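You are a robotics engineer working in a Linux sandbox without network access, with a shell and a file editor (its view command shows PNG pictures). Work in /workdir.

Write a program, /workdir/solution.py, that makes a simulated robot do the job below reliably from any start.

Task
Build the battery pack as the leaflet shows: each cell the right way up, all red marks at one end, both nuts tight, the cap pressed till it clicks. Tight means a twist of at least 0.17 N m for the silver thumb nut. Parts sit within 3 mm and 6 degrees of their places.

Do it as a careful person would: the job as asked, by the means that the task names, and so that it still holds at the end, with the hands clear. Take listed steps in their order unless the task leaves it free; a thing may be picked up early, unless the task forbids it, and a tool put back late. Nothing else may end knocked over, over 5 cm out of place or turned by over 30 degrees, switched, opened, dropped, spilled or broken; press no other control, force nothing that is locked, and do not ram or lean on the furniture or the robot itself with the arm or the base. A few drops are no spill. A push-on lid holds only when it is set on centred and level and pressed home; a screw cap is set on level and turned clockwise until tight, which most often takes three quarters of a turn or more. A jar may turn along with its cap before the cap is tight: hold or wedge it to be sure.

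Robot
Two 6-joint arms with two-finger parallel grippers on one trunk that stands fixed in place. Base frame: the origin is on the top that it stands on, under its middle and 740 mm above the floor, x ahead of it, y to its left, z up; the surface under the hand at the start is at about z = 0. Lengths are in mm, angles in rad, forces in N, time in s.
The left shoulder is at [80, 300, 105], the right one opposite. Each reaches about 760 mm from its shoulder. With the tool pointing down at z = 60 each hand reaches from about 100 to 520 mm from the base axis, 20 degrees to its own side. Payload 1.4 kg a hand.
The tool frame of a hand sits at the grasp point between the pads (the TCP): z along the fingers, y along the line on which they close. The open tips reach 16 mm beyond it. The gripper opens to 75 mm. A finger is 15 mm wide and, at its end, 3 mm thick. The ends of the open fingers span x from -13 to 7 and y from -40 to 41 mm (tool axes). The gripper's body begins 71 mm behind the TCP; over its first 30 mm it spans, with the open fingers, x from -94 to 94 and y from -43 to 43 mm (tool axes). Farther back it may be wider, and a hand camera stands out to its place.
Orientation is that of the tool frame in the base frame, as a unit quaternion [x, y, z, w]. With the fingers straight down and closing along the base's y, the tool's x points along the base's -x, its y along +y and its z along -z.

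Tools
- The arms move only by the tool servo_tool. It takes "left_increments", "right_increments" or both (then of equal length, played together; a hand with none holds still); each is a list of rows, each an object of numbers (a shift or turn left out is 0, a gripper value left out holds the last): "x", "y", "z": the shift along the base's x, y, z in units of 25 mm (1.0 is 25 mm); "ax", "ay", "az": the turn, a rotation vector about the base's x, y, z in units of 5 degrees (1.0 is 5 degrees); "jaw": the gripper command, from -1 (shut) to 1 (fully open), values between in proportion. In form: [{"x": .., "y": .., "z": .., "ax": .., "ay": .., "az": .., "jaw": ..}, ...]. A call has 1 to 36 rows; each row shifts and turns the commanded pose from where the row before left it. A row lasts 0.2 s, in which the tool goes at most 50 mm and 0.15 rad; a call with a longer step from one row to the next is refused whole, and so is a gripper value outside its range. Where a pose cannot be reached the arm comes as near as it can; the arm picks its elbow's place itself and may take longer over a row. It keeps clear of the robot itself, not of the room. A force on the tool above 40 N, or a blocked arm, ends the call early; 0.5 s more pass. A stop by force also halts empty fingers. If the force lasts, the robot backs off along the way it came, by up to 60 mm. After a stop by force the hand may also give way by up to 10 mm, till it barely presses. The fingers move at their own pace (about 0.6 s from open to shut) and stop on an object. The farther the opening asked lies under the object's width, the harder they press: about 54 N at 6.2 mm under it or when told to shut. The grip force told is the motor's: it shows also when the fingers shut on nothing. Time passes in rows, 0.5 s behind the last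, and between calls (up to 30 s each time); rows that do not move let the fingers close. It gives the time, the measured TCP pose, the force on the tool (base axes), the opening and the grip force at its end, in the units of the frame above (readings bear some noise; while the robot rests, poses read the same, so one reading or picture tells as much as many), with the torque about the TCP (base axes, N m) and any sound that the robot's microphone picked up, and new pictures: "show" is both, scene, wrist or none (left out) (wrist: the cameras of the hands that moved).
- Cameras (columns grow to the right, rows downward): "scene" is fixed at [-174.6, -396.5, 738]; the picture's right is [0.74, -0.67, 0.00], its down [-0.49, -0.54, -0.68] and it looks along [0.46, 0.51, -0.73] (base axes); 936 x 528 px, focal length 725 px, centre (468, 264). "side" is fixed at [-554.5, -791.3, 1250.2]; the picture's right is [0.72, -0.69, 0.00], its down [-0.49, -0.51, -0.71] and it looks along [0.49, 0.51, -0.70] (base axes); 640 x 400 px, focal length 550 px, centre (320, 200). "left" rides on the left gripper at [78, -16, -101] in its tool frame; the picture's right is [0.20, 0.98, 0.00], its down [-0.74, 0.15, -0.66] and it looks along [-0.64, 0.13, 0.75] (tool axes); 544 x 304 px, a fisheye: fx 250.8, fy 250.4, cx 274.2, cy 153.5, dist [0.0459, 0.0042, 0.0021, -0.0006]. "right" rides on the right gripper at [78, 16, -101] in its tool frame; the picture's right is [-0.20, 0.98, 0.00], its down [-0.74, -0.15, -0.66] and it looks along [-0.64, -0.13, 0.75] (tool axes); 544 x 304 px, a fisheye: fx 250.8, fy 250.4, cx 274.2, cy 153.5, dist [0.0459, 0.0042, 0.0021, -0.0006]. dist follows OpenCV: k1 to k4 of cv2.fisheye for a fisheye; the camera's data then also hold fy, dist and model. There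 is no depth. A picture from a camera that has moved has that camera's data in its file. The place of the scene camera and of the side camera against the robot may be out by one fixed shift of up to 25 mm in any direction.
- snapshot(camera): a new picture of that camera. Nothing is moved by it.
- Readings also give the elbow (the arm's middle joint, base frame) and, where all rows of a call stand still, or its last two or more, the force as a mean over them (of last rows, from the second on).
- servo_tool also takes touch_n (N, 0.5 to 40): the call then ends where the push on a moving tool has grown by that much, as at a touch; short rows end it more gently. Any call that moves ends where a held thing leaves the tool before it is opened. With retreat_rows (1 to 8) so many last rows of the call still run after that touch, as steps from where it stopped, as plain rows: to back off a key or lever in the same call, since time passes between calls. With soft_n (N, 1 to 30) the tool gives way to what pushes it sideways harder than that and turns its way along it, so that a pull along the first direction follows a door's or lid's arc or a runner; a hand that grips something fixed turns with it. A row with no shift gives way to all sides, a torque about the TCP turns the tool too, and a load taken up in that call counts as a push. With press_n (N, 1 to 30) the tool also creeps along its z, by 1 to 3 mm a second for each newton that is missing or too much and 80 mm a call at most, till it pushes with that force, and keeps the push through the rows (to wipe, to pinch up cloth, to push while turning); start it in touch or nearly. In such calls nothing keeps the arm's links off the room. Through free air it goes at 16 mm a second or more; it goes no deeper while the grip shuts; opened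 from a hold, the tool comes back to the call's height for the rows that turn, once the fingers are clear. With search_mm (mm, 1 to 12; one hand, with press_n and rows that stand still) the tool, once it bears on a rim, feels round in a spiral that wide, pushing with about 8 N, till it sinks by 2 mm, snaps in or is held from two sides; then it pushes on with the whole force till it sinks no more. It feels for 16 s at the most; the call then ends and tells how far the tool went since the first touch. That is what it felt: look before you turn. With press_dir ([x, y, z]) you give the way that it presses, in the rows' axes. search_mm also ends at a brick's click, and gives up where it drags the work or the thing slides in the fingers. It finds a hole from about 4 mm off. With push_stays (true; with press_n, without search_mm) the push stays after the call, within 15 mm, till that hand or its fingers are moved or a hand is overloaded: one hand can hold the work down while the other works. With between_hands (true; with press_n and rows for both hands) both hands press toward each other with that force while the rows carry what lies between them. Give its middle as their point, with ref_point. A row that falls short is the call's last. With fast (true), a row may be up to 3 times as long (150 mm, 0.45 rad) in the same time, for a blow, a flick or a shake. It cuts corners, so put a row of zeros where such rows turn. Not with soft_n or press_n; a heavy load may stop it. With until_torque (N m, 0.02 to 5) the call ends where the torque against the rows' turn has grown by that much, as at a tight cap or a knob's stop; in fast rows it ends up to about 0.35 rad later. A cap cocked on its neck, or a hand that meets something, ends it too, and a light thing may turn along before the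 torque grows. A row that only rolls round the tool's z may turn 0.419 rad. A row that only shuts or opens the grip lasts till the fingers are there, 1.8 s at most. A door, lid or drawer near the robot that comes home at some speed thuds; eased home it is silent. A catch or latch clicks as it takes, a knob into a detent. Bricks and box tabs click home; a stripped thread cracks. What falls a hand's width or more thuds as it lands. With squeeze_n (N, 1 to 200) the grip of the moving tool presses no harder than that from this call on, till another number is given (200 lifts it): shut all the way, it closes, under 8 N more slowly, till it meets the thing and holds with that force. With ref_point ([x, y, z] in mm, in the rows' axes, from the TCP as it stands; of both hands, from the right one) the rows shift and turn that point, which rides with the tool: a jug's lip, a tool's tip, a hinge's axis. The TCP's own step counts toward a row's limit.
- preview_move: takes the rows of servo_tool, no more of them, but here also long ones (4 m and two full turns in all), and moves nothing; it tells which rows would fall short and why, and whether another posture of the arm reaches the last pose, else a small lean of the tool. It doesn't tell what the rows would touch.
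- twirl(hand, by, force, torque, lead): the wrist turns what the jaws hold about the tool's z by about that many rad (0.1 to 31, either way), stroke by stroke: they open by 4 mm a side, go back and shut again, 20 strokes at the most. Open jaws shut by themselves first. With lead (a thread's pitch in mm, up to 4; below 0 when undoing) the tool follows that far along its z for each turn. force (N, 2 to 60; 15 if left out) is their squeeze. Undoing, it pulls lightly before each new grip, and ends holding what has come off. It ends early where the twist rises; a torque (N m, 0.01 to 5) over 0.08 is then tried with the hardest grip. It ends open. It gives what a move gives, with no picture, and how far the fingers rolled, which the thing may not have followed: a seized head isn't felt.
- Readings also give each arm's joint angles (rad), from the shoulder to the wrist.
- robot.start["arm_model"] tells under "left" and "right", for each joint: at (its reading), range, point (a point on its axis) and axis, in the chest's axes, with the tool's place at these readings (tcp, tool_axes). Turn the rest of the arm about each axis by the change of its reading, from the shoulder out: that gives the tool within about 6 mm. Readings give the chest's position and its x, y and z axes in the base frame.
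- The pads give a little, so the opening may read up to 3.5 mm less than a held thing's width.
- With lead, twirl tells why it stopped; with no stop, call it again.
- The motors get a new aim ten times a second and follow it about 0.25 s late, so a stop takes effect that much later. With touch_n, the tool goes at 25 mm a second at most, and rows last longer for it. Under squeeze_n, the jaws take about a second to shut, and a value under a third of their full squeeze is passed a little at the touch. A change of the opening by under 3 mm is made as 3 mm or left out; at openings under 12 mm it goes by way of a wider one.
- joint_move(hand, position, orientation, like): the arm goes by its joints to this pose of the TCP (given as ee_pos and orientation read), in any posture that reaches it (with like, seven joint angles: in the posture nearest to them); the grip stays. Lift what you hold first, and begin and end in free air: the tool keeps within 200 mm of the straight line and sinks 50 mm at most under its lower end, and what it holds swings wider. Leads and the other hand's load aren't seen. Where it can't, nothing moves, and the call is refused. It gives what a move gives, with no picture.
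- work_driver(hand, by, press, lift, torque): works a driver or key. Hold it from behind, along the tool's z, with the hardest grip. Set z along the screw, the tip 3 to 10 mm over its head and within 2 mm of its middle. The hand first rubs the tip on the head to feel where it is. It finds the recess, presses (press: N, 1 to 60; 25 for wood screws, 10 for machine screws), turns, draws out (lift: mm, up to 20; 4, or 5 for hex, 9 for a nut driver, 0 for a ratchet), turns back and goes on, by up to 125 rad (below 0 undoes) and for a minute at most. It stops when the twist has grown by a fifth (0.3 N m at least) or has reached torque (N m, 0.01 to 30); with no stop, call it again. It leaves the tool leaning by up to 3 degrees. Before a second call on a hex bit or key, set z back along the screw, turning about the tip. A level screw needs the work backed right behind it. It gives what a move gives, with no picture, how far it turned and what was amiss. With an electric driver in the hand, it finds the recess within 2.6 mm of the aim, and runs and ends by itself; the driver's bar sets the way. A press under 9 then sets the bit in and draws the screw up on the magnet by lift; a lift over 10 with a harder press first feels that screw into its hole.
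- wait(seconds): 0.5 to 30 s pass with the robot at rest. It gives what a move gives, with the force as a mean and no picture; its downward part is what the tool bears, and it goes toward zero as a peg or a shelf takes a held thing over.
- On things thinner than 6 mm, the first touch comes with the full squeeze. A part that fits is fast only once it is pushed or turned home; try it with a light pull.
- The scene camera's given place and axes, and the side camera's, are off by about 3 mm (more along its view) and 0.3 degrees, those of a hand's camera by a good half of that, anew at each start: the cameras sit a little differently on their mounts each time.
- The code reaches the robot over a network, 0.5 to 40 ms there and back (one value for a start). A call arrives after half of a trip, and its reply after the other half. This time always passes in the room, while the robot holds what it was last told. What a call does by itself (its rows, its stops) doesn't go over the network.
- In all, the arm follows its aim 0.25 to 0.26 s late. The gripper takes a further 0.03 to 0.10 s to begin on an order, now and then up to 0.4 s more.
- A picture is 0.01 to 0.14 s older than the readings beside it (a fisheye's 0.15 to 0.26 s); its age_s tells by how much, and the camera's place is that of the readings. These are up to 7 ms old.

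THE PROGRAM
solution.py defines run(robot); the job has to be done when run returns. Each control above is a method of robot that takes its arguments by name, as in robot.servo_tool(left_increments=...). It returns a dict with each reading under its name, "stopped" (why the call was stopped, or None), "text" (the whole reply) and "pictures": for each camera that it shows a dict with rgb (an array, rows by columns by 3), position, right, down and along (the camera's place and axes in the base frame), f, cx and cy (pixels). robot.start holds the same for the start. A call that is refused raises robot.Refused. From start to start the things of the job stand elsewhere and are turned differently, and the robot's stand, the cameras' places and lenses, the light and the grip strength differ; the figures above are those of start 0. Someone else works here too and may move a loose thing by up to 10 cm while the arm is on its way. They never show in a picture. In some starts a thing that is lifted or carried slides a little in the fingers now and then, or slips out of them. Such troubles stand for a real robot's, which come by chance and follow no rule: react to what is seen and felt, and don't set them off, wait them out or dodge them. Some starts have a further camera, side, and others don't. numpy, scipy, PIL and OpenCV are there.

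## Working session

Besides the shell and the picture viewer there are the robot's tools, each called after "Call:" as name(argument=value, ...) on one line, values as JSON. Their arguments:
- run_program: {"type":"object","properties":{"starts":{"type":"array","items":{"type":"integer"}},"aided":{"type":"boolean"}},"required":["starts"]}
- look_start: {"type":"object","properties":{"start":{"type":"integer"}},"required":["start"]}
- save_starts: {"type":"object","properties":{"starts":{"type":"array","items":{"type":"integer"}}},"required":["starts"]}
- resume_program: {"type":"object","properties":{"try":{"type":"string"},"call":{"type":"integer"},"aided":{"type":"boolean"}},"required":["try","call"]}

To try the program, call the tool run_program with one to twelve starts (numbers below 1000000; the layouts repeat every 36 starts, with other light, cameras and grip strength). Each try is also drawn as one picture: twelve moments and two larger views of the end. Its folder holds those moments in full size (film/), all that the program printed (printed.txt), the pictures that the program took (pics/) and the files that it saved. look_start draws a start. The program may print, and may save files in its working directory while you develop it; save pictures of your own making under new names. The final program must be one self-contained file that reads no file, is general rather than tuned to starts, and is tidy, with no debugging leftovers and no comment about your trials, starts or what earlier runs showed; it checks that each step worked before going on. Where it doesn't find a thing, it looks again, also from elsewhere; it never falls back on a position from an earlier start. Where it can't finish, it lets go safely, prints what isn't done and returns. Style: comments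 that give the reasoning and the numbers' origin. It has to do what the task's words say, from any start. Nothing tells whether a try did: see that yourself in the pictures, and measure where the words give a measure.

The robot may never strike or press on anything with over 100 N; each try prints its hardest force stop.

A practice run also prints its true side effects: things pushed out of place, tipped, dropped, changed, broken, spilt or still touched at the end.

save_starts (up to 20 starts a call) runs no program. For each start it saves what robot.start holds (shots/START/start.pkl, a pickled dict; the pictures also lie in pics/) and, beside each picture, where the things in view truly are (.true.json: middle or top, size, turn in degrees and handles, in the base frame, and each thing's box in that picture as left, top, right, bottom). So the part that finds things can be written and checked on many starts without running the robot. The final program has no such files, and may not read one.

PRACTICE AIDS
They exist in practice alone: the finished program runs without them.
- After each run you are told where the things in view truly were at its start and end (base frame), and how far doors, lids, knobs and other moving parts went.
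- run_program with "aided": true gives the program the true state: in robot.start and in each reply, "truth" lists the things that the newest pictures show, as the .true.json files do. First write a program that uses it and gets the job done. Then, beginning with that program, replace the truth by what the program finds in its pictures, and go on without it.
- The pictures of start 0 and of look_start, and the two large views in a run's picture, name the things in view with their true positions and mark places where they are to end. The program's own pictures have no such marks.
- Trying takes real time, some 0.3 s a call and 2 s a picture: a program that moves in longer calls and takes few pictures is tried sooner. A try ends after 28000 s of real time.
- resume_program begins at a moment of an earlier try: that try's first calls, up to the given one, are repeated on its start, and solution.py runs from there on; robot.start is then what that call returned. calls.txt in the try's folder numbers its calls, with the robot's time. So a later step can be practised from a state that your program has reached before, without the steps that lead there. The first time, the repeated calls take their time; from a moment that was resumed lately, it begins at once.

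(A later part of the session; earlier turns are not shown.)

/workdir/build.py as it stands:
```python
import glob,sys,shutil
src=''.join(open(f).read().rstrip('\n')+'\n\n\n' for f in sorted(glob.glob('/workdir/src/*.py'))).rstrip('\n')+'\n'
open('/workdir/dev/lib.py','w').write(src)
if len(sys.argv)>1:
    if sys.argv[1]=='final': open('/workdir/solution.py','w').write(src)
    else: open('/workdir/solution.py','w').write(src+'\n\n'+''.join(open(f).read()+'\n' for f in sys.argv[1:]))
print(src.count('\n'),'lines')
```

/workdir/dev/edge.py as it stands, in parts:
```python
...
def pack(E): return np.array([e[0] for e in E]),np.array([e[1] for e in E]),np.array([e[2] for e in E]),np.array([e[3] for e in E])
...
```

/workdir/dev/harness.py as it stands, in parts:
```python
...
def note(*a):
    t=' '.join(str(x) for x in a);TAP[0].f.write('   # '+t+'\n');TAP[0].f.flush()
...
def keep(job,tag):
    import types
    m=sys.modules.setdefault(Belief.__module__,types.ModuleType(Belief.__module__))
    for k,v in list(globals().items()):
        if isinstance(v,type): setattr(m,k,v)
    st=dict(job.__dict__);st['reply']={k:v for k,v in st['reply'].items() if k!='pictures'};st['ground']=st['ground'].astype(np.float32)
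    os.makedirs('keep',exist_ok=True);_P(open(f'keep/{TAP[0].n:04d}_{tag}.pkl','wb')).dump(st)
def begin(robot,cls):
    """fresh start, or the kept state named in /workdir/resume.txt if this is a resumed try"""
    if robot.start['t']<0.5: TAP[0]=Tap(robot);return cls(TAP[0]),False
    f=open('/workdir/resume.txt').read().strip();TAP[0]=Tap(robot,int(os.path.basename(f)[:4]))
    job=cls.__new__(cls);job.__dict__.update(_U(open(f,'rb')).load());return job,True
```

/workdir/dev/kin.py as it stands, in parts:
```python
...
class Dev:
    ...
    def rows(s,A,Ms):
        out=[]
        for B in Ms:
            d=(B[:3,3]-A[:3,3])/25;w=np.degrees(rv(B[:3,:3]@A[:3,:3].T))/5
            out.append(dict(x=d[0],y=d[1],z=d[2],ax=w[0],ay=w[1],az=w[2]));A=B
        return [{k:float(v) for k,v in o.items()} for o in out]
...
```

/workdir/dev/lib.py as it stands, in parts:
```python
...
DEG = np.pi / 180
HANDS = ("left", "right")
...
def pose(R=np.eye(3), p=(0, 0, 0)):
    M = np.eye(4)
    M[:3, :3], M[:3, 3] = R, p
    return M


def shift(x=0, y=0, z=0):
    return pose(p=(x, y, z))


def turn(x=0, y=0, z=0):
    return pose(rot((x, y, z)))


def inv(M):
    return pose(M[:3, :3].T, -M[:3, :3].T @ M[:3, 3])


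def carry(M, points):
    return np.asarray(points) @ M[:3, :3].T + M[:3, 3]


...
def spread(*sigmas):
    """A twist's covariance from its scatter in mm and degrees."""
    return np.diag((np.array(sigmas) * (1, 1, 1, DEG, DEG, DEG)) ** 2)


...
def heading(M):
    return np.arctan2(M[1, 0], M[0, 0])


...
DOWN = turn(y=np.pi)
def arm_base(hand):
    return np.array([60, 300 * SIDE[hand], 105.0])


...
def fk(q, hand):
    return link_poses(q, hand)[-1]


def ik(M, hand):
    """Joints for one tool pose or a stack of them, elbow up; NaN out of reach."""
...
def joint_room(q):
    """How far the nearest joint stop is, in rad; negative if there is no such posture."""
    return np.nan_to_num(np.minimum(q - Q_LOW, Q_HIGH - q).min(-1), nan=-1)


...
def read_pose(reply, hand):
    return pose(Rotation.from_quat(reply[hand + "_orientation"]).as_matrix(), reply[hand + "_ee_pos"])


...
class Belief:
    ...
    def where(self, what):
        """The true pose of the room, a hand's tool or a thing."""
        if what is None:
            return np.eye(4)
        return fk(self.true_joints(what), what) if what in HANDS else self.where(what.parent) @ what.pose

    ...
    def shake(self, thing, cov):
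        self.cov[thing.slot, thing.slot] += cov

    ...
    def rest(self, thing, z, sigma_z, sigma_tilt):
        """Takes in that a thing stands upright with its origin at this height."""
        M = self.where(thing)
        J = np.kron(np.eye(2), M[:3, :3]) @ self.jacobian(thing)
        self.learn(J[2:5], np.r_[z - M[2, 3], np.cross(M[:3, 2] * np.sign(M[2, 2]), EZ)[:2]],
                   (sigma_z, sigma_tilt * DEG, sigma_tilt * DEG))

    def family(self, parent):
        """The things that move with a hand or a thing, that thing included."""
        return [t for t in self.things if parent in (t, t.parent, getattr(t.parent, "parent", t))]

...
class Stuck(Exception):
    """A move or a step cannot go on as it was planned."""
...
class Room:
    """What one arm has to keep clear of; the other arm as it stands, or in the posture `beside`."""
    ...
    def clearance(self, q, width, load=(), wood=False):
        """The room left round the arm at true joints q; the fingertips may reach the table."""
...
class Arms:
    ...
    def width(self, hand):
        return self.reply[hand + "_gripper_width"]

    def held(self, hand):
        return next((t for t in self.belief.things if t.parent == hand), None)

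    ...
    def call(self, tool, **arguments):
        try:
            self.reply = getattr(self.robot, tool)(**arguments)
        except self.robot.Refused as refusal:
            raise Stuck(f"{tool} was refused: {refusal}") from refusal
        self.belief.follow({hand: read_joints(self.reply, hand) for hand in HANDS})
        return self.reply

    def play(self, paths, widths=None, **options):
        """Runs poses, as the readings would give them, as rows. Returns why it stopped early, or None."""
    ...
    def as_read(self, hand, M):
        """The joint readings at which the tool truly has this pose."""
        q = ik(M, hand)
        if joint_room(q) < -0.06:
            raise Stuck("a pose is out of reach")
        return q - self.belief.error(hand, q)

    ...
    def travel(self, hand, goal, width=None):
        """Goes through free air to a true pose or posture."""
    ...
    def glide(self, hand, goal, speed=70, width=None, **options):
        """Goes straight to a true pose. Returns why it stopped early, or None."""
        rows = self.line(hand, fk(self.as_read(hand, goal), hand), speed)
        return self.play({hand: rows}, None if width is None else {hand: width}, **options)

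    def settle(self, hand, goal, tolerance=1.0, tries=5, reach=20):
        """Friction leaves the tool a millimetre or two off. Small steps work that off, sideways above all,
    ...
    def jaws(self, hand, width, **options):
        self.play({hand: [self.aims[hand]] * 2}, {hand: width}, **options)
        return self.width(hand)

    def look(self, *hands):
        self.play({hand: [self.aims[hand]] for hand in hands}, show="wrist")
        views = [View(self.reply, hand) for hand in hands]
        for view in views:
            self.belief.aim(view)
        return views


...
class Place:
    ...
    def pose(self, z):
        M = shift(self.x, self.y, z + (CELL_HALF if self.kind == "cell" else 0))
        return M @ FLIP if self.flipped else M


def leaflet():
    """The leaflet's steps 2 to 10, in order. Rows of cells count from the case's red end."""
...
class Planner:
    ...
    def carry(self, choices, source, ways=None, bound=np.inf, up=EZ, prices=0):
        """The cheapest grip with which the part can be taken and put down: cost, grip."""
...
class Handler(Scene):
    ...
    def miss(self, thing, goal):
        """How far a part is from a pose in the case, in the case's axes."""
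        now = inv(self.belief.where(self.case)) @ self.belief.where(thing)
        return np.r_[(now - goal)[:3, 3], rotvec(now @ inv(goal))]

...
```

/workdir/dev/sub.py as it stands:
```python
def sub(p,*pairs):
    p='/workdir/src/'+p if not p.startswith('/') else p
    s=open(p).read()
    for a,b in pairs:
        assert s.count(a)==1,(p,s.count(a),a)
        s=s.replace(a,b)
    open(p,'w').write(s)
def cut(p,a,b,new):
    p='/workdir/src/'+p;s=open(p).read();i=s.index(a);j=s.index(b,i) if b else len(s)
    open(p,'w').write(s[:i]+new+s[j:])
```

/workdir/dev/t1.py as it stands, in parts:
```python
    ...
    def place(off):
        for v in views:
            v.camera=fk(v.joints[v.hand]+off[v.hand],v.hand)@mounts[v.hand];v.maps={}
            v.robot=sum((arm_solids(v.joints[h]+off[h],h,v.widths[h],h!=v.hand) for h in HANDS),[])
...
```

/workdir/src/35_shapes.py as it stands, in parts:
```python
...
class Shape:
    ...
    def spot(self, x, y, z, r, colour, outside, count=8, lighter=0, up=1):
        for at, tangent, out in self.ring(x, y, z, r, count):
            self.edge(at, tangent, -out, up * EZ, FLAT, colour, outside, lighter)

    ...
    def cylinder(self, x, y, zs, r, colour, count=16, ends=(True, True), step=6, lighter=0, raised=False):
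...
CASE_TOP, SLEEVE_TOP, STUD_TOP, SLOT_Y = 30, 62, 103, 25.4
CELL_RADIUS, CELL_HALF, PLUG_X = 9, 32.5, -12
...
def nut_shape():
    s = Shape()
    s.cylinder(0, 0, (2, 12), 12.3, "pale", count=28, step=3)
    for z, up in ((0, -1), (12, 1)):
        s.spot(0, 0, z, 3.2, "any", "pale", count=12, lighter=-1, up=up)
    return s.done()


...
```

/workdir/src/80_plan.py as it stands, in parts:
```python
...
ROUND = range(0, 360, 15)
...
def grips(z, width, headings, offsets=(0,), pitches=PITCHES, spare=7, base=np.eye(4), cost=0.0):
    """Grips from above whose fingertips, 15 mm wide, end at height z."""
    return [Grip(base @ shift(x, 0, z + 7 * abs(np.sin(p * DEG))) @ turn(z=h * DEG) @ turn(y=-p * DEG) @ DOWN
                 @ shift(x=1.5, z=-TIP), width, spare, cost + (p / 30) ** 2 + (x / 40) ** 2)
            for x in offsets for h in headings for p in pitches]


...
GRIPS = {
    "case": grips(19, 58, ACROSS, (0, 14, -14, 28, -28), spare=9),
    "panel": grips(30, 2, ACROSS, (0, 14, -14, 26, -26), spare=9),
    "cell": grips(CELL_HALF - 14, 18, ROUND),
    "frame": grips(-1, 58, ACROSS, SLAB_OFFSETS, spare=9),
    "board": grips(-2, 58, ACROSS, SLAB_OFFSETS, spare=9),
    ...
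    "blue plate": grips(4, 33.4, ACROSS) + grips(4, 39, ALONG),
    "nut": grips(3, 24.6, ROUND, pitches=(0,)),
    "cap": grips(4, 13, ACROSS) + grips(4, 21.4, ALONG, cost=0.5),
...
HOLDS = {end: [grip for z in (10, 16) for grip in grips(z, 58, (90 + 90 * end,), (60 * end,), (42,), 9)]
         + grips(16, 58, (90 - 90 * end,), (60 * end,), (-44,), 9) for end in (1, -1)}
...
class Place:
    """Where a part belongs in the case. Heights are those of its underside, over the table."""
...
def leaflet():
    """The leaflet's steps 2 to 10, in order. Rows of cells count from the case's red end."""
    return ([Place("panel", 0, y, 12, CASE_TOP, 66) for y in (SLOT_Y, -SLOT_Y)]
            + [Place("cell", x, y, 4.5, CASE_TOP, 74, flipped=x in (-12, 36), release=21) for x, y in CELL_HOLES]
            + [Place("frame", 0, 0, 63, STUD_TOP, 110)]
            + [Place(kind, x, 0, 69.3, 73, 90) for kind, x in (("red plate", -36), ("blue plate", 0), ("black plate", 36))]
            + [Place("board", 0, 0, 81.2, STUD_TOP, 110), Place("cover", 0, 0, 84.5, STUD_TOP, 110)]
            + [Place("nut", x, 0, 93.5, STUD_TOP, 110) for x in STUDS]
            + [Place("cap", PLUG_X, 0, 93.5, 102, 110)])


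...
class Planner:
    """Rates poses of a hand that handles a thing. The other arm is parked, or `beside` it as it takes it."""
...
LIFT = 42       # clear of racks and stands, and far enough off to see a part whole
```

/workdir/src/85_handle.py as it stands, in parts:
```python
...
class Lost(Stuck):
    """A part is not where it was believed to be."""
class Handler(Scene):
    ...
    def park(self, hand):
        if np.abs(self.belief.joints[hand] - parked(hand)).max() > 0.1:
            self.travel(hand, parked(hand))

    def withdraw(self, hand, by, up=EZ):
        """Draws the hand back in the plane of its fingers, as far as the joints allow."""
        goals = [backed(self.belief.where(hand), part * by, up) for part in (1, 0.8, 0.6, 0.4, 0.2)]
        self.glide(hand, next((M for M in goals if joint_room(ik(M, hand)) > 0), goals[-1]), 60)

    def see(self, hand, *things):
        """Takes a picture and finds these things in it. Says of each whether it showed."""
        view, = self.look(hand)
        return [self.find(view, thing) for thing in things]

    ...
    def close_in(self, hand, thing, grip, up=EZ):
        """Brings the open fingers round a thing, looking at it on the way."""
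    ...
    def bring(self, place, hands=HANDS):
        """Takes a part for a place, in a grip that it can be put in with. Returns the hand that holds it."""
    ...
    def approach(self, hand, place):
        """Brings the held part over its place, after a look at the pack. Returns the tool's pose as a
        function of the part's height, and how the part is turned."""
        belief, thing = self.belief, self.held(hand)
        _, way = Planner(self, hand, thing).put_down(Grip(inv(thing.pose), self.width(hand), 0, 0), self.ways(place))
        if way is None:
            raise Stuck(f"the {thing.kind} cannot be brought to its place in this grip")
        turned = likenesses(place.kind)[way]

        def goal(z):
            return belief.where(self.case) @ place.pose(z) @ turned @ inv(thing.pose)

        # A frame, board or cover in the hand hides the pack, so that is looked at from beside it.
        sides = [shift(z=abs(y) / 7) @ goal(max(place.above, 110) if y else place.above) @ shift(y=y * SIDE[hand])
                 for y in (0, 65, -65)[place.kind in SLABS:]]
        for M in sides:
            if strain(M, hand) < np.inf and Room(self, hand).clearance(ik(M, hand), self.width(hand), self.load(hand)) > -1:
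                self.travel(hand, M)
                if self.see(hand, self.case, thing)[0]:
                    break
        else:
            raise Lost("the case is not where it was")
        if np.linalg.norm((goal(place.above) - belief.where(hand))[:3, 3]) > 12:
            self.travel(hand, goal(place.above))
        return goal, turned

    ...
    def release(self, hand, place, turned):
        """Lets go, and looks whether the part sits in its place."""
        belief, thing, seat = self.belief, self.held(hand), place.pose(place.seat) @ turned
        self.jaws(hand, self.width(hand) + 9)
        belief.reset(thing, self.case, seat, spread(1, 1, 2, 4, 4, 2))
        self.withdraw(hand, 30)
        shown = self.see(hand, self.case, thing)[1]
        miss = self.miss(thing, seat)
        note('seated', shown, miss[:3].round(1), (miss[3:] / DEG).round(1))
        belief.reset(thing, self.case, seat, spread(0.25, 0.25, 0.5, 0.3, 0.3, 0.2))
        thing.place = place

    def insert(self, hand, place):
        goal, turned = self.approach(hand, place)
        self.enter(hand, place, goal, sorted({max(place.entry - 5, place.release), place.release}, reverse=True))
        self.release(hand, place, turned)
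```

```bash
cd /workdir && cat > dev/x4.py <<'E'
def extra(job): return [l for l in job.reply['text'].split('\n') if not l.startswith(('left','right','chest','t:')) and 'picture' not in l]
def run(robot):
    job,res=begin(robot,Mover);b=job.belief;hand='right';nut=job.held(hand);place=leaflet()[16]
    def rep(tag):
        e=extra(job);r=job.reply;job.aims[hand]=read_pose(r,hand)
        job.look(hand)
        tr=[(t.get('middle'),t.get('turn')) for t in job.reply['truth'] if 'nut' in t['name']]
        print(tag,r['t'],job.miss(nut,place.pose(0))[:3].round(1),round(b.joints[hand][5]/DEG),r[hand+'_contact_force'],r[hand+'_moment'],r[hand+'_gripper_width'],r[hand+'_grip_force'],r['stopped'] or '',*e,tr)
    rep('start');print(job.reply['truth'][:3])
    for k in range(5):
        job.call('twirl',hand=hand,by=6.28,force=15,torque=.25,lead=1.0);rep(k);keep(job,'tw')
E
python3 build.py dev/harness.py dev/x4.py; echo /workdir/runs/028_start1/keep/0612_regrip.pkl > resume.txt
```

```text
1902 lines
```

Call:
resume_program(try="028_start1", call=612, aided=true)

```text
start 1: the program ran to its end; ended at 1231 s after 11 calls; force stops 0; side effects: bp case is still touched; bp nut1 is still touched; picture: runs/029_start1/film.png
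truly, at the start (base frame, mm): cell case middle [349.0, 21.0, 51.0], turned -170.0 degrees; teal cell middle [226.0, 343.0, 33.0], turned -61.0 degrees; teal cell middle [335.0, 249.0, 39.0], turned -79.0 degrees; teal cell middle [244.0, 260.0, 15.0], turned -97.0 degrees; teal cell middle [239.0, 216.0, 15.0], turned -97.0 degrees; teal cell middle [344.0, 205.0, 39.0], turned -79.0 degrees; teal cell middle [353.0, 161.0, 39.0], turned -79.0 degrees; teal cell middle [232.0, 169.0, 15.0], turned -97.0 degrees; teal cell middle [227.0, 126.0, 15.0], turned -97.0 degrees; yellow side panel middle [434.0, 235.0, 31.0], turned -102.0 degrees; yellow side panel middle [473.0, 227.0, 31.0], turned -102.0 degrees; white cell frame middle [221.0, -210.0, 16.0], turned -47.0 degrees; red contact plate middle [346.0, -87.0, 6.0], turned 131.0 degrees; blue bridge plate middle [124.0, 6.0, 6.0], turned -178.0 degrees; black contact plate middle [480.0, -4.0, 6.0], turned 71.0 degrees; green balance board middle [350.0, -221.0, 18.0], turned -77.0 degrees
truly, at the end (base frame, mm): cell case middle [256.0, 11.0, 51.0], turned 75.0 degrees; teal cell middle [253.0, 48.0, 37.0], turned -70.0 degrees; teal cell middle [277.0, 42.0, 37.0], turned -19.0 degrees; yellow side panel middle [231.0, 18.0, 37.0], turned 75.0 degrees; yellow side panel middle [280.0, 4.0, 37.0], turned 75.0 degrees; white cell frame middle [256.0, 10.0, 68.0], turned -105.0 degrees; black contact plate middle [265.0, 45.0, 75.0], turned -104.0 degrees; green balance board middle [256.0, 11.0, 84.0], turned 75.0 degrees; grey pack cover middle [256.0, 11.0, 93.0], turned 75.0 degrees; silver thumb nut middle [206.0, 22.0, 6.0], turned -121.0 degrees; silver thumb nut middle [240.0, -47.0, 104.0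], turned 83.0 degrees; orange socket cap middle [146.0, -51.0, 7.0], turned -97.0 degrees; cell rest middle [235.0, 193.0, 6.0], turned -97.0 degrees; cell stand middle [339.0, 227.0, 9.0], turned -79.0 degrees; panel stand middle [452.0, 231.0, 9.0], turned -102.0 degrees; lid rest middle [350.0, -221.0, 8.0], turned -77.0 degrees
start 998.5 [-0.2  0.6 96.6] -115 [-0.5, 0.0, 0.2] [-0.04, -0.04, -0.03] 23.1 51.8  [(None, None), (None, None)]
[{'name': 'cell case', 'centre': [256.0, 10.0, 51.0], 'size': [140.0, 58.0, 102.0], 'yaw': 75.0, 'tilt': 0, 'foot_top_z': [0.0, 103.0]}, {'name': 'teal cell', 'centre': [253.0, 48.0, 37.0], 'size': [18.0, 18.0, 65.0], 'yaw': -70.0, 'tilt': 180, 'foot_top_z': [4.0, 69.0]}, {'name': 'teal cell', 'centre': [277.0, 42.0, 37.0], 'size': [18.0, 18.0, 65.0], 'yaw': -19.0, 'tilt': 180, 'foot_top_z': [4.0, 69.0]}]
0 1063.9 [ 0.8  1.6 89.1] 115 [-0.2, 0.2, 0.2] [-0.04, 0.03, 0.01] 74.8 0.0  fingers rolled: 3.875 strokes: 4 [(None, None), (None, None)]
1 1138.9 [  0.8   0.3 104. ] 116 [-0.1, -1.0, -0.5] [0.02, -0.05, 0.17] 74.5 0.1  fingers rolled: 0.052 strokes: 3 [(None, None), (None, None)]
2 1224.9 [  3.2   0.3 106. ] 116 [1.4, -0.3, 1.0] [0.0, -0.01, 0.04] 0.1 0.1 the grip shut on nothing fingers rolled: 0.035 strokes: 2 stopped: the grip shut on nothing [(None, None), (None, None)]
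3 1227.6 [  3.2   0.3 106. ] 116 [0.8, 0.5, 1.2] [-0.03, 0.02, 0.02] 0.1 0.3 the jaws are shut, and hold nothing fingers rolled: 0.0 strokes: 0 stopped: the jaws are shut, and hold nothing [(None, None), (None, None)]
4 1230.4 [  3.    0.4 105.8] 116 [-0.3, 0.3, -0.1] [-0.03, -0.02, 0.04] 0.1 0.1 the jaws are shut, and hold nothing fingers rolled: 0.0 strokes: 0 stopped: the jaws are shut, and hold nothing [(None, None), (None, None)]
```

```bash
cd /workdir
cat > dev/x4.py <<'E'
def extra(job): return [l for l in job.reply['text'].split('\n') if not l.startswith(('left','right','chest','t:')) and 'picture' not in l]
def run(robot):
    job,res=begin(robot,Mover);b=job.belief;hand='right';nut=job.held(hand);place=leaflet()[16]
    def rep(tag,look=False):
        lag=(ik(job.aims[hand],hand)-b.joints[hand])[5]/DEG;r=job.reply;e=extra(job);tr=''
        if look:
            job.look(hand);tr=[(t['centre'],t['yaw'],t['foot_top_z']) for t in job.reply['truth'] if 'nut' in t['name'] and t['centre'][2]>50 or 'case' in t['name']]
        print(tag,job.miss(nut,place.pose(0))[:3].round(1),round(b.joints[hand][5]/DEG,1),'lag',round(lag,1),r[hand+'_contact_force'],r[hand+'_moment'],r[hand+'_gripper_width'],r['stopped'] or '',*e,tr)
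    C=b.where(job.case)
    def tool(a,z): return shift(*carry(C,(place.x,0,z)))@turn(z=a)@DOWN@shift(*-nut.pose[:3,3])
    a=heading(b.where(hand)@inv(DOWN));A=a+np.arange(-300,300,2)*DEG
    ok=joint_room(ik(np.array([tool(x,97) for x in A]),hand))>.12;i=148;lo=hi=i
    while ok[lo-1]: lo-=1
    while ok[hi+1]: hi+=1
    lo,hi=A[lo],A[hi];print(a/DEG,lo/DEG,hi/DEG)
    def sweep(a0,a1,zz,step=.135,**k):
        n=int(abs(a1-a0)/step)+1;return job.play({hand:[fk(job.as_read(hand,tool(x,zz)),hand) for x in np.linspace(a0,a1,n+1)[1:]]},**k)
    job.jaws(hand,33);job.glide(hand,tool(a,94));job.settle(hand,tool(a,94),1,4,0);job.jaws(hand,0);rep('grip',True)
    for stroke in range(4):
        while a>lo+.01:
            a1=max(lo,a-22*DEG);stop=sweep(a,a1,93.5,.04,until_torque=.3);rep(stroke,True);a=a1
            if stop: keep(job,'stop');return
        job.jaws(hand,33);sweep(lo,hi,94);a=hi;job.settle(hand,tool(a,94),1,4,0);job.jaws(hand,0);rep('regrip',True);keep(job,'regrip')
E
python3 build.py dev/harness.py dev/x4.py; echo /workdir/runs/028_start1/keep/0688_regrip.pkl > resume.txt
```

```text
1902 lines
```

Call:
resume_program(try="028_start1", call=688, aided=true)

```text
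start 1: the program ran to its end; ended at 1279 s after 76 calls; force stops 0; side effects: bp case is still touched; bp nut1 is still touched; picture: runs/030_start1/film.png
truly, at the start (base frame, mm): cell case middle [349.0, 21.0, 51.0], turned -170.0 degrees; teal cell middle [226.0, 343.0, 33.0], turned -61.0 degrees; teal cell middle [335.0, 249.0, 39.0], turned -79.0 degrees; teal cell middle [244.0, 260.0, 15.0], turned -97.0 degrees; teal cell middle [239.0, 216.0, 15.0], turned -97.0 degrees; teal cell middle [344.0, 205.0, 39.0], turned -79.0 degrees; teal cell middle [353.0, 161.0, 39.0], turned -79.0 degrees; teal cell middle [232.0, 169.0, 15.0], turned -97.0 degrees; teal cell middle [227.0, 126.0, 15.0], turned -97.0 degrees; yellow side panel middle [434.0, 235.0, 31.0], turned -102.0 degrees; yellow side panel middle [473.0, 227.0, 31.0], turned -102.0 degrees; white cell frame middle [221.0, -210.0, 16.0], turned -47.0 degrees; red contact plate middle [346.0, -87.0, 6.0], turned 131.0 degrees; blue bridge plate middle [124.0, 6.0, 6.0], turned -178.0 degrees; black contact plate middle [480.0, -4.0, 6.0], turned 71.0 degrees; green balance board middle [350.0, -221.0, 18.0], turned -77.0 degrees
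truly, at the end (base frame, mm): cell case middle [255.0, 11.0, 51.0], turned 75.0 degrees; teal cell middle [253.0, 49.0, 37.0], turned -70.0 degrees; teal cell middle [276.0, 42.0, 37.0], turned -19.0 degrees; yellow side panel middle [230.0, 18.0, 37.0], turned 75.0 degrees; yellow side panel middle [279.0, 4.0, 37.0], turned 75.0 degrees; white cell frame middle [255.0, 11.0, 68.0], turned -106.0 degrees; black contact plate middle [265.0, 45.0, 75.0], turned -105.0 degrees; green balance board middle [255.0, 11.0, 89.0], turned 75.0 degrees; grey pack cover middle [254.0, 10.0, 99.0], turned 75.0 degrees; silver thumb nut middle [206.0, 22.0, 6.0], turned -121.0 degrees; silver thumb nut middle [239.0, -47.0, 98.0], turned 60.0 degrees; orange socket cap middle [146.0, -51.0, 7.0], turned -97.0 degrees; cell rest middle [235.0, 193.0, 6.0], turned -97.0 degrees; cell stand middle [339.0, 227.0, 9.0], turned -79.0 degrees; lid rest middle [350.0, -221.0, 8.0], turned -77.0 degrees; panel stand middle [452.0, 231.0, 9.0], turned -102.0 degrees
0.7, -0.1] [0.07, 0.0, 0.07] 22.2  [([255.0, 11.0, 51.0], 75.0, [0.0, 103.0]), ([239.0, -47.0, 98.0], -70.0, [92.0, 104.0])]
1 [-0.9  1.9 93. ] 26.6 lag 0.6 [-1.8, -4.3, 0.0] [0.23, 0.1, 0.1] 22.2  [([255.0, 11.0, 51.0], 75.0, [0.0, 103.0]), ([240.0, -47.0, 98.0], -92.0, [92.0, 104.0])]
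1 [-0.5  2.3 93. ] 46.2 lag 1.0 [0.7, 0.4, 0.8] [0.03, 0.15, 0.13] 22.2  [([255.0, 11.0, 51.0], 75.0, [0.0, 103.0]), ([240.0, -47.0, 98.0], -114.0, [92.0, 104.0])]
1 [ 0.   2.  92.9] 67.1 lag 0.8 [1.4, 1.1, 2.3] [0.01, 0.09, 0.08] 22.2  [([255.0, 11.0, 51.0], 75.0, [0.0, 103.0]), ([240.0, -47.0, 98.0], -136.0, [92.0, 104.0])]
1 [ 0.9  2.2 92.9] 89.3 lag 0.2 [3.8, 3.6, 2.7] [-0.21, 0.16, 0.15] 22.2  [([255.0, 11.0, 51.0], 75.0, [0.0, 103.0]), ([240.0, -47.0, 98.0], -158.0, [92.0, 104.0])]
1 [ 1.2  1.9 92.6] 103.4 lag 0.5 [2.6, 2.6, 0.7] [-0.19, 0.09, 0.12] 22.2  [([255.0, 11.0, 51.0], 75.0, [0.0, 103.0]), ([240.0, -47.0, 98.0], -172.0, [92.0, 104.0])]
regrip [ 0.5 -0.6 93.6] -115.5 lag -0.3 [0.9, 0.7, 0.4] [-0.03, 0.02, -0.01] 22.9  [([255.0, 11.0, 51.0], 75.0, [0.0, 103.0]), ([240.0, -47.0, 98.0], -171.0, [92.0, 104.0])]
2 [-0.1 -1.  93.5] -93.6 lag 0.8 [-0.1, -1.1, 0.4] [-0.12, 0.06, 0.09] 22.3  [([255.0, 11.0, 51.0], 75.0, [0.0, 103.0]), ([240.0, -47.0, 98.0], 172.0, [92.0, 104.0])]
2 [-1.4 -1.1 93.4] -72.0 lag 0.5 [-0.7, -1.7, -0.5] [-0.22, 0.09, 0.1] 22.2  [([255.0, 11.0, 51.0], 75.0, [0.0, 103.0]), ([240.0, -47.0, 98.0], 151.0, [92.0, 104.0])]
2 [-1.9 -0.3 93.6] -51.8 lag 0.7 [1.3, -1.6, -1.0] [-0.17, 0.03, 0.15] 22.2  [([255.0, 11.0, 51.0], 75.0, [0.0, 103.0]), ([240.0, -47.0, 98.0], 130.0, [92.0, 104.0])]
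2 [-2.5  0.4 93.4] -31.9 lag 0.7 [-1.1, -2.6, 0.4] [-0.07, 0.19, 0.17] 22.2  [([255.0, 11.0, 51.0], 75.0, [0.0, 103.0]), ([239.0, -47.0, 98.0], 109.0, [92.0, 104.0])]
2 [-2.3  1.3 93.5] -12.4 lag 0.6 [3.0, 2.8, 3.3] [-0.21, 0.02, 0.17] 22.2  [([255.0, 11.0, 51.0], 75.0, [0.0, 103.0]), ([239.0, -47.0, 98.0], 87.0, [92.0, 104.0])]
2 [-2.2  2.2 93.4] 6.5 lag 1.1 [0.5, 1.6, -0.4] [-0.22, 0.06, 0.23] 22.2  [([255.0, 11.0, 51.0], 75.0, [0.0, 103.0]), ([239.0, -47.0, 98.0], 66.0, [92.0, 104.0])]
2 [-2.4  2.9 93.6] 12.7 lag 0.0 [0.3, 0.2, -0.4] [-0.06, 0.01, 0.1] 22.3 stopped in row 6 (right hand): the torque grew by the amount asked; the commanded pose is now the measured one stopped in row 6 (right hand): the torque grew by the amount asked; the commanded pose is now the measured one [([255.0, 11.0, 51.0], 75.0, [0.0, 103.0]), ([239.0, -47.0, 98.0], 60.0, [92.0, 104.0])]
```

```bash
cd /workdir && cut -c1-190 runs/030_start1/printed.txt | sed 's/(\[255.0, 11.0, 51.0\], 75.0, \[0.0, 103.0\]), //'; ls runs/030_start1/pics | tail -5
```

```text
173.3669992989951 -60.63300070100489 173.3669992989951
grip [ 0.1 -0.2 93.4] -115.5 lag -0.1 [-0.1, 0.7, 0.7] [-0.1, 0.0, -0.01] 22.8  [([255.0, 10.0, 51.0], 75.0, [0.0, 103.0]), ([240.0, -47.0, 99.0], -80.0, [93.0, 105.0])]
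0 [ 0.   0.3 93.4] -93.2 lag 0.4 [-1.8, -3.4, -0.6] [0.25, -0.1, 0.03] 22.3  [([255.0, 10.0, 51.0], 75.0, [0.0, 103.0]), ([240.0, -47.0, 99.0], -97.0, [93.0, 105.0])]
0 [-0.7 -0.4 93.5] -72.1 lag 0.5 [0.8, 1.6, 0.6] [0.09, -0.08, 0.09] 22.2  [([240.0, -47.0, 99.0], -118.0, [93.0, 105.0])]
0 [-1.5 -0.2 93.3] -51.7 lag 0.6 [1.7, 2.9, 1.9] [-0.21, 0.21, 0.05] 22.2  [([240.0, -47.0, 99.0], -140.0, [93.0, 105.0])]
0 [-1.8  0.6 93.4] -32.0 lag 0.8 [-0.1, -0.3, 0.4] [-0.12, 0.17, 0.01] 22.2  [([255.0, 10.0, 51.0], 75.0, [0.0, 103.0]), ([239.0, -47.0, 99.0], -161.0, [93.0, 105.0])]
0 [-1.7  1.4 93.5] -12.5 lag 0.7 [-1.2, -3.1, -0.1] [0.04, 0.0, 0.06] 22.2  [([239.0, -47.0, 99.0], 177.0, [93.0, 105.0])]
0 [-1.6  1.8 93.5] 6.9 lag 0.7 [-0.3, -0.6, -1.2] [0.16, 0.04, 0.1] 22.2  [([239.0, -47.0, 99.0], 155.0, [93.0, 105.0])]
0 [-1.   2.3 93. ] 26.5 lag 0.6 [3.7, 3.5, 2.3] [-0.19, 0.04, 0.05] 22.2  [([239.0, -47.0, 99.0], 133.0, [93.0, 105.0])]
0 [-0.6  2.3 93.1] 46.0 lag 1.1 [1.3, -0.1, 0.7] [0.24, -0.04, 0.02] 22.2  [([240.0, -47.0, 99.0], 111.0, [93.0, 105.0])]
0 [ 0.2  2.2 92.9] 66.8 lag 1.1 [-0.2, 0.7, 1.1] [0.29, -0.12, -0.01] 22.2  [([240.0, -47.0, 99.0], 89.0, [93.0, 105.0])]
0 [ 1.   2.4 92.9] 89.3 lag 0.5 [0.8, 1.4, 1.5] [-0.15, 0.15, 0.09] 22.2  [([240.0, -47.0, 99.0], 66.0, [93.0, 105.0])]
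0 [ 1.3  2.6 92.5] 103.3 lag 0.5 [1.6, 1.3, 1.3] [-0.17, 0.17, 0.03] 22.2  [([240.0, -47.0, 99.0], 53.0, [93.0, 105.0])]
regrip [ 0.4  0.1 93.5] -115.2 lag -0.2 [1.0, 1.9, -0.3] [-0.15, 0.02, 0.0] 22.9  [([240.0, -47.0, 99.0], 53.0, [93.0, 105.0])]
1 [ 0.   0.  93.6] -93.2 lag 0.4 [-1.2, -3.4, -0.3] [-0.14, 0.02, 0.05] 22.3  [([240.0, -47.0, 99.0], 38.0, [93.0, 105.0])]
1 [-0.7 -0.5 93.6] -71.7 lag 0.2 [-1.5, -2.3, 0.2] [0.06, -0.05, 0.06] 22.2  [([240.0, -47.0, 99.0], 16.0, [93.0, 105.0])]
1 [-1.4 -0.3 93.2] -51.4 lag 0.3 [-0.6, -1.7, 0.7] [-0.19, 0.06, 0.02] 22.2  [([240.0, -47.0, 98.0], -5.0, [92.0, 104.0])]
1 [-1.3  0.6 93.6] -31.6 lag 0.4 [-1.4, -3.1, -0.2] [0.11, -0.07, 0.06] 22.2  [([240.0, -47.0, 98.0], -27.0, [92.0, 104.0])]
1 [-1.7  1.4 93.3] -12.4 lag 0.6 [0.9, -0.6, 0.2] [-0.05, 0.18, 0.08] 22.2  [([240.0, -47.0, 98.0], -48.0, [92.0, 104.0])]
1 [-1.6  1.7 93.4] 6.8 lag 0.8 [-1.9, -0.7, -0.1] [0.07, 0.0, 0.07] 22.2  [([239.0, -47.0, 98.0], -70.0, [92.0, 104.0])]
1 [-0.9  1.9 93. ] 26.6 lag 0.6 [-1.8, -4.3, 0.0] [0.23, 0.1, 0.1] 22.2  [([240.0, -47.0, 98.0], -92.0, [92.0, 104.0])]
1 [-0.5  2.3 93. ] 46.2 lag 1.0 [0.7, 0.4, 0.8] [0.03, 0.15, 0.13] 22.2  [([240.0, -47.0, 98.0], -114.0, [92.0, 104.0])]
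1 [ 0.   2.  92.9] 67.1 lag 0.8 [1.4, 1.1, 2.3] [0.01, 0.09, 0.08] 22.2  [([240.0, -47.0, 98.0], -136.0, [92.0, 104.0])]
1 [ 0.9  2.2 92.9] 89.3 lag 0.2 [3.8, 3.6, 2.7] [-0.21, 0.16, 0.15] 22.2  [([240.0, -47.0, 98.0], -158.0, [92.0, 104.0])]
1 [ 1.2  1.9 92.6] 103.4 lag 0.5 [2.6, 2.6, 0.7] [-0.19, 0.09, 0.12] 22.2  [([240.0, -47.0, 98.0], -172.0, [92.0, 104.0])]
regrip [ 0.5 -0.6 93.6] -115.5 lag -0.3 [0.9, 0.7, 0.4] [-0.03, 0.02, -0.01] 22.9  [([240.0, -47.0, 98.0], -171.0, [92.0, 104.0])]
2 [-0.1 -1.  93.5] -93.6 lag 0.8 [-0.1, -1.1, 0.4] [-0.12, 0.06, 0.09] 22.3  [([240.0, -47.0, 98.0], 172.0, [92.0, 104.0])]
2 [-1.4 -1.1 93.4] -72.0 lag 0.5 [-0.7, -1.7, -0.5] [-0.22, 0.09, 0.1] 22.2  [([240.0, -47.0, 98.0], 151.0, [92.0, 104.0])]
2 [-1.9 -0.3 93.6] -51.8 lag 0.7 [1.3, -1.6, -1.0] [-0.17, 0.03, 0.15] 22.2  [([240.0, -47.0, 98.0], 130.0, [92.0, 104.0])]
2 [-2.5  0.4 93.4] -31.9 lag 0.7 [-1.1, -2.6, 0.4] [-0.07, 0.19, 0.17] 22.2  [([239.0, -47.0, 98.0], 109.0, [92.0, 104.0])]
2 [-2.3  1.3 93.5] -12.4 lag 0.6 [3.0, 2.8, 3.3] [-0.21, 0.02, 0.17] 22.2  [([239.0, -47.0, 98.0], 87.0, [92.0, 104.0])]
2 [-2.2  2.2 93.4] 6.5 lag 1.1 [0.5, 1.6, -0.4] [-0.22, 0.06, 0.23] 22.2  [([239.0, -47.0, 98.0], 66.0, [92.0, 104.0])]
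2 [-2.4  2.9 93.6] 12.7 lag 0.0 [0.3, 0.2, -0.4] [-0.06, 0.01, 0.1] 22.3 stopped in row 6 (right hand): the torque grew by the amount asked; the commanded pose is now the measured one stoppe
838_right.png
840_right.json
840_right.png
842_right.json
842_right.png
```

View /workdir/runs/030_start1/film.png

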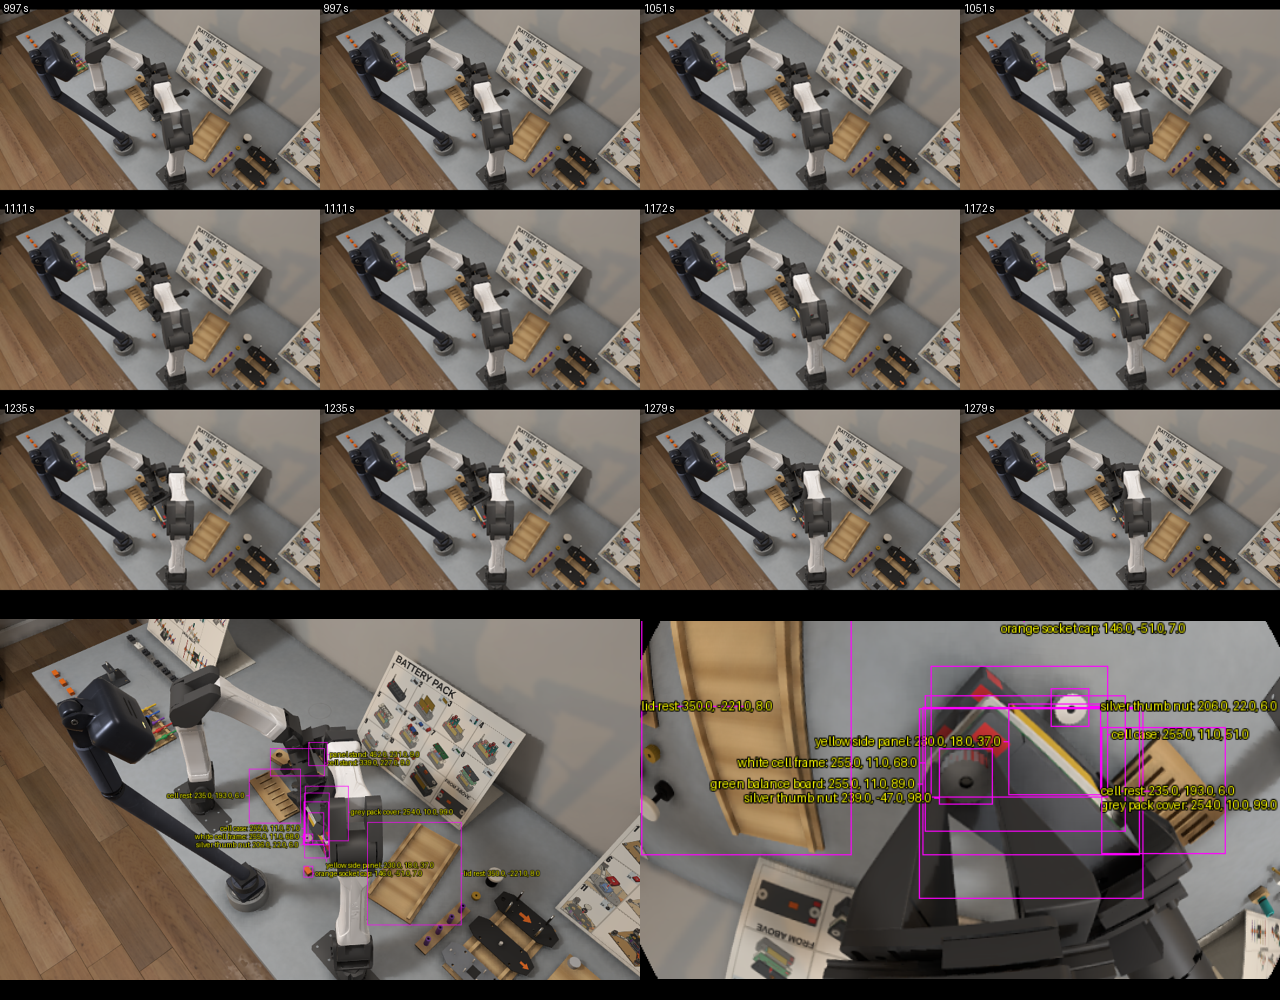

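```bash
cd /workdir
cat mont.py | head -20; cat dev/sf.py; ls runs/030_start1/pics/*.png | head -3; ./py -c "
import cv2,glob,numpy as np
f=sorted(glob.glob('runs/030_start1/pics/*_right.png'))
ims=[cv2.resize(cv2.imread(f[i])[20:250,130:430],None,fx=1.4,fy=1.4,interpolation=cv2.INTER_CUBIC) for i in (0,3,6,9,12,len(f)-1)]
cv2.imwrite('v/a.png',np.vstack([np.hstack(ims[:3]),np.hstack(ims[3:])]))"
```

```text
import sys, cv2, numpy as np
def mont(files, out, cols=2, scale=1.0, crop=None, labels=True):
    ims=[]
    for f in files:
        im=cv2.imread(f) if isinstance(f,str) else f
        if crop: im=im[crop[1]:crop[3],crop[0]:crop[2]]
        im=cv2.resize(im,None,fx=scale,fy=scale,interpolation=cv2.INTER_CUBIC if scale>1 else cv2.INTER_AREA)
        if labels and isinstance(f,str): cv2.putText(im,'/'.join(f.split('/')[-3:]).replace('/pics',''),(3,12),0,0.42,(0,255,255),1)
        ims.append(im)
    h=max(i.shape[0] for i in ims); w=max(i.shape[1] for i in ims)
    rows=(len(ims)+cols-1)//cols
    M=np.zeros((rows*h,cols*w,3),np.uint8)
    for k,i in enumerate(ims): M[k//cols*h:k//cols*h+i.shape[0],k%cols*w:k%cols*w+i.shape[1]]=i
    cv2.imwrite(out,M)
if __name__=='__main__':
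    out,cols,scale=sys.argv[1],int(sys.argv[2]),float(sys.argv[3])
    fs=sys.argv[4:]; crop=None
    if fs[0].startswith('crop='): crop=[int(x) for x in fs[0][5:].split(',')]; fs=fs[1:]
    mont(fs,out,cols,scale,crop)
"""python3 dev/sf.py RUN[,RUN] [k=3 w=110 h=90 c=6 kind=.. raw=1] idx.. : refit and draw"""
import sys;sys.path[:0]=['/workdir/dev','/workdir']
from draw import *;from mont import mont
def loadfit(f):
    d=pickle.load(open(f,'rb'));v=View.__new__(View);v.__dict__.update(d['v']);v.rgb=cv2.imdecode(v.rgb,1);v.maps={}
    v.robot=[b for h in HANDS for b in arm_solids(d['true'][h],h,v.widths[h],h!=v.hand)];d['view']=v;d['blockers']=[(M,s) for M,k in d['bl'] for s in SHAPES[k].solids];return d
def refit(d): return Fit([d['view']],SHAPES[d['kind']],d['guess'],d['prior'],d['blockers'])
if __name__=='__main__':
    o=dict(k=3,w=110,h=90,c=5,kind='',raw=0,n=40);idx=[]
    for a in sys.argv[2:]:
        if '=' in a: k,x=a.split('=');o[k]=x if k=='kind' else float(x)
        else: idx.append(int(a))
    ims=[]
    for run in sys.argv[1].split(','):
        for f in sorted(glob.glob(f'/workdir/runs/{run}/fits/*.pkl')):
            i=int(f[-7:-4])
            if idx and i not in idx: continue
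            if not any(k in pickle.load(open(f,'rb'))['kind'] for k in o['kind'].split(',')): continue
            d=loadfit(f);ft=refit(d)
            if not ft.traces: print(i,'no traces');continue
            ims.append(showfit(ft,k=o['k'],size=(o['w'],o['h']),label=f"{run.split('start')[1]}/{i} {d['kind']}",raw=o['raw']))
    mont(ims[:int(o['n'])],'/workdir/v/a.png',int(o['c']),1)
runs/030_start1/pics/770_right.png
runs/030_start1/pics/772_right.png
runs/030_start1/pics/774_right.png
```

View /workdir/v/a.png

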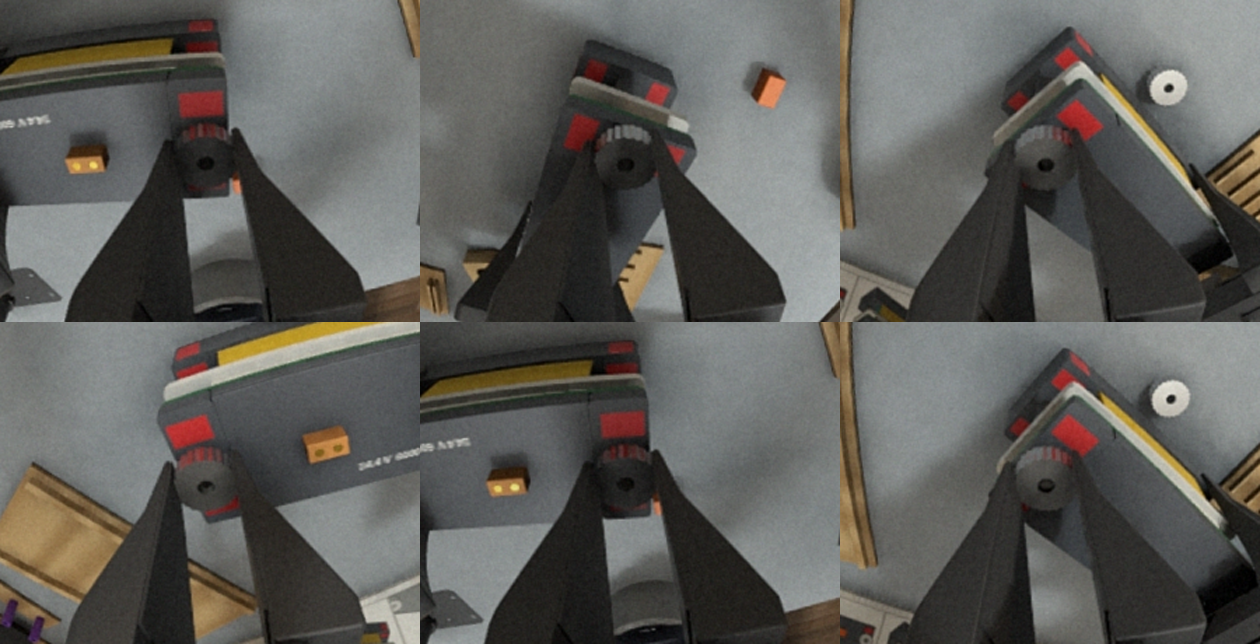

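```bash
cd /workdir && cat > src/88_fasten.py <<'E'
# ------------------------------------------------------------- nuts and cap

PITCH = 1.0         # mm a turn, as the 6 mm studs have it
TWIST = 0.3         # N m; the task's 0.17 and a margin for the friction in the wrist's reading
NUT_GRIP = GRIPS["nut"][0]


class Fastener(Mover):
    """Turns the nuts and presses the cap on."""

    def hold(self, hand, end):
        """Holds the pack by one end, lest it turn along with a nut."""
        _, grip = Planner(self, hand, self.case).carry(HOLDS[end], self.belief.where(self.case))
        if grip is None:
            raise Stuck("the pack cannot be held where it stands")
        self.close_in(hand, self.case, grip)
        self.jaws(hand, 0)
        note('hold', self.width(hand))
        self.belief.shake(self.case, spread(1.5, 1.5, 0.5, 1, 1, 1.5))

    def let_go(self, hand):
        self.jaws(hand, self.width(hand) + 16)
        self.belief.shake(self.case, spread(1.5, 1.5, 0.5, 1, 1, 1.5))
        self.belief.rest(self.case, 0, 0.2, 0.1)
        self.withdraw(hand, LIFT)
        self.park(hand)

    def turners(self, place):
        """The hand that turns a nut, which is the one nearer to it, and the one that holds the pack."""
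        stud = carry(self.belief.where(self.case), (place.x, 0, 0))
        return sorted(HANDS, key=lambda hand: np.linalg.norm(stud - arm_base(hand)))

    def screw(self, hand, nut, turns):
        """Turns a nut that is on its stud clockwise, stroke by stroke. True once it is tight."""
        belief = self.belief

        def tool(angle, lift=0):
            # A nut's own heading is of no account, and it is never quite as low as it may seem.
            x, y, z = belief.where(nut)[:3, 3]
            return shift(x, y, z + lift) @ turn(z=angle) @ NUT_GRIP.tool

        def sweep(start, end, step, lift=0, **options):
            angles = np.linspace(start, end, int(abs(end - start) / step) + 2)[1:]
            return self.play({hand: [fk(self.as_read(hand, tool(a, lift)), hand) for a in angles]}, **options)

        def angle_now():
            return low + (heading(belief.where(hand) @ inv(NUT_GRIP.tool)) - low + 1) % (2 * np.pi) - 1

        angles, room = np.arange(0, 360, 4) * DEG, Room(self, hand, belief.family(self.case))
        postures = ik(np.array([tool(a) for a in angles]), hand)
        free = [joint_room(q) > 0.1 and room.clearance(q, NUT_GRIP.open) > 8 for q in postures]
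        spans = [(free[i:] + free[:i] + [False]).index(False) for i in range(len(free))]
        low = angles[np.argmax(spans)]
        high = low + (max(spans) - 1) * 4 * DEG
        note('span', round(low / DEG), round(high / DEG))
        if high - low < 45 * DEG:
            raise Stuck("the hand has no room to turn the nut")
        self.travel(hand, tool(high, 25), NUT_GRIP.open)
        self.see(hand, self.case, nut)
        self.glide(hand, tool(high), 40)
        left, tight = turns * 2 * np.pi, False
        while True:
            self.settle(hand, tool(high), 1, 4, 0)
            if abs(self.jaws(hand, 0) - NUT_GRIP.width) > 3:
                raise Lost("the nut is not on its stud")
            # A stop comes 0.25 s late, so the last turn and a half go slowly.
            near = nut.pose[2, 3] < nut.place.seat + 1.5 * PITCH
            end = max(low, high - left)
            while not tight and angle_now() > end + 4 * DEG:
                before = angle_now()
                stop = sweep(before, end, 0.04 if near else 0.13, -2, until_torque=TWIST)
                note('stroke', round((before - angle_now()) / DEG), stop, self.reply[hand + '_moment'], nut.pose[2, 3].round(1))
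                # A stop may come from friction. A tight nut stops the hand twice in one place.
                tight = bool(stop) and before - angle_now() < 12 * DEG and before < high - 2 * DEG
            done = high - angle_now()
            left -= done
            nut.pose[2, 3] = max(nut.pose[2, 3] - PITCH * done / (2 * np.pi), nut.place.seat)
            self.jaws(hand, NUT_GRIP.open)
            keep(self, 'stroke')
            if tight or left < 20 * DEG:
                break
            sweep(angle_now(), high, 0.13)
        self.withdraw(hand, LIFT)
        self.see(hand, self.case, nut)
        note('nut', nut.pose[:3, 3].round(1), tight)
        return tight
E
./py - <<'E'
from sub import *
sub('src/80_plan.py',('"nut": grips(3, 24.6, ROUND, pitches=(0,)),','"nut": grips(3, 23.5, ROUND, pitches=(0,), spare=6),'),
 ('Place("nut", x, 0, 93.5, STUD_TOP, 110)','Place("nut", x, 0, 93, STUD_TOP, 110, release=99)'),('Place("cap", PLUG_X, 0, 93.5, 102, 110)','Place("cap", PLUG_X, 0, 93, 102, 110)'))
sub('src/35_shapes.py',('''    s.cylinder(0, 0, (2, 12), 12.3, "pale", count=28, step=3)''','''    s.cylinder(0, 0, (2, 12), 12.3, "any", count=28, step=3)      # it mirrors, so it may look dark too'''),
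 ('s.spot(0, 0, z, 3.2, "any", "pale", count=12, lighter=-1, up=up)','s.spot(0, 0, z, 3.2, "any", "any", count=12, lighter=-1, up=up)'))
sub('src/85_handle.py',('belief, thing, seat = self.belief, self.held(hand), place.pose(place.seat) @ turned','''belief, thing = self.belief, self.held(hand)
        seat = place.pose(place.release if place.kind == "nut" else place.seat) @ turned'''))
E
cat > dev/x4.py <<'E'
def run(robot):
    job,res=begin(robot,Fastener);b=job.belief;nuts=[]
    for place in leaflet()[16:18]:
        hand,holder=job.turners(place)
        job.bring(place,[hand]);nut=job.held(hand);nuts.append(nut);job.park(hand)
        job.hold(holder,-np.sign(place.x));keep(job,'holding')
        job.insert(hand,place);keep(job,'on')
        print(job.screw(hand,nut,5 if len(nuts)==1 else 9));job.park(hand);job.let_go(holder);keep(job,'done')
    place=nuts[0].place;hand,holder=job.turners(place)
    job.hold(holder,-np.sign(place.x));keep(job,'holding')
    print(job.screw(hand,nuts[0],4));job.park(hand);job.let_go(holder);keep(job,'done')
E
python3 build.py dev/harness.py dev/x4.py; echo /workdir/runs/026_start1/keep/0573_done.pkl > resume.txt
```

```text
1990 linesTraceback (most recent call last):
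  File "<stdin>", line 2, in <module>
  File "/workdir/dev/sub.py", line 3, in sub
    s=open(p).read()
      ~~~~^^^
FileNotFoundError: [Errno 2] No such file or directory: '/workdir/src/src/80_plan.py'
```

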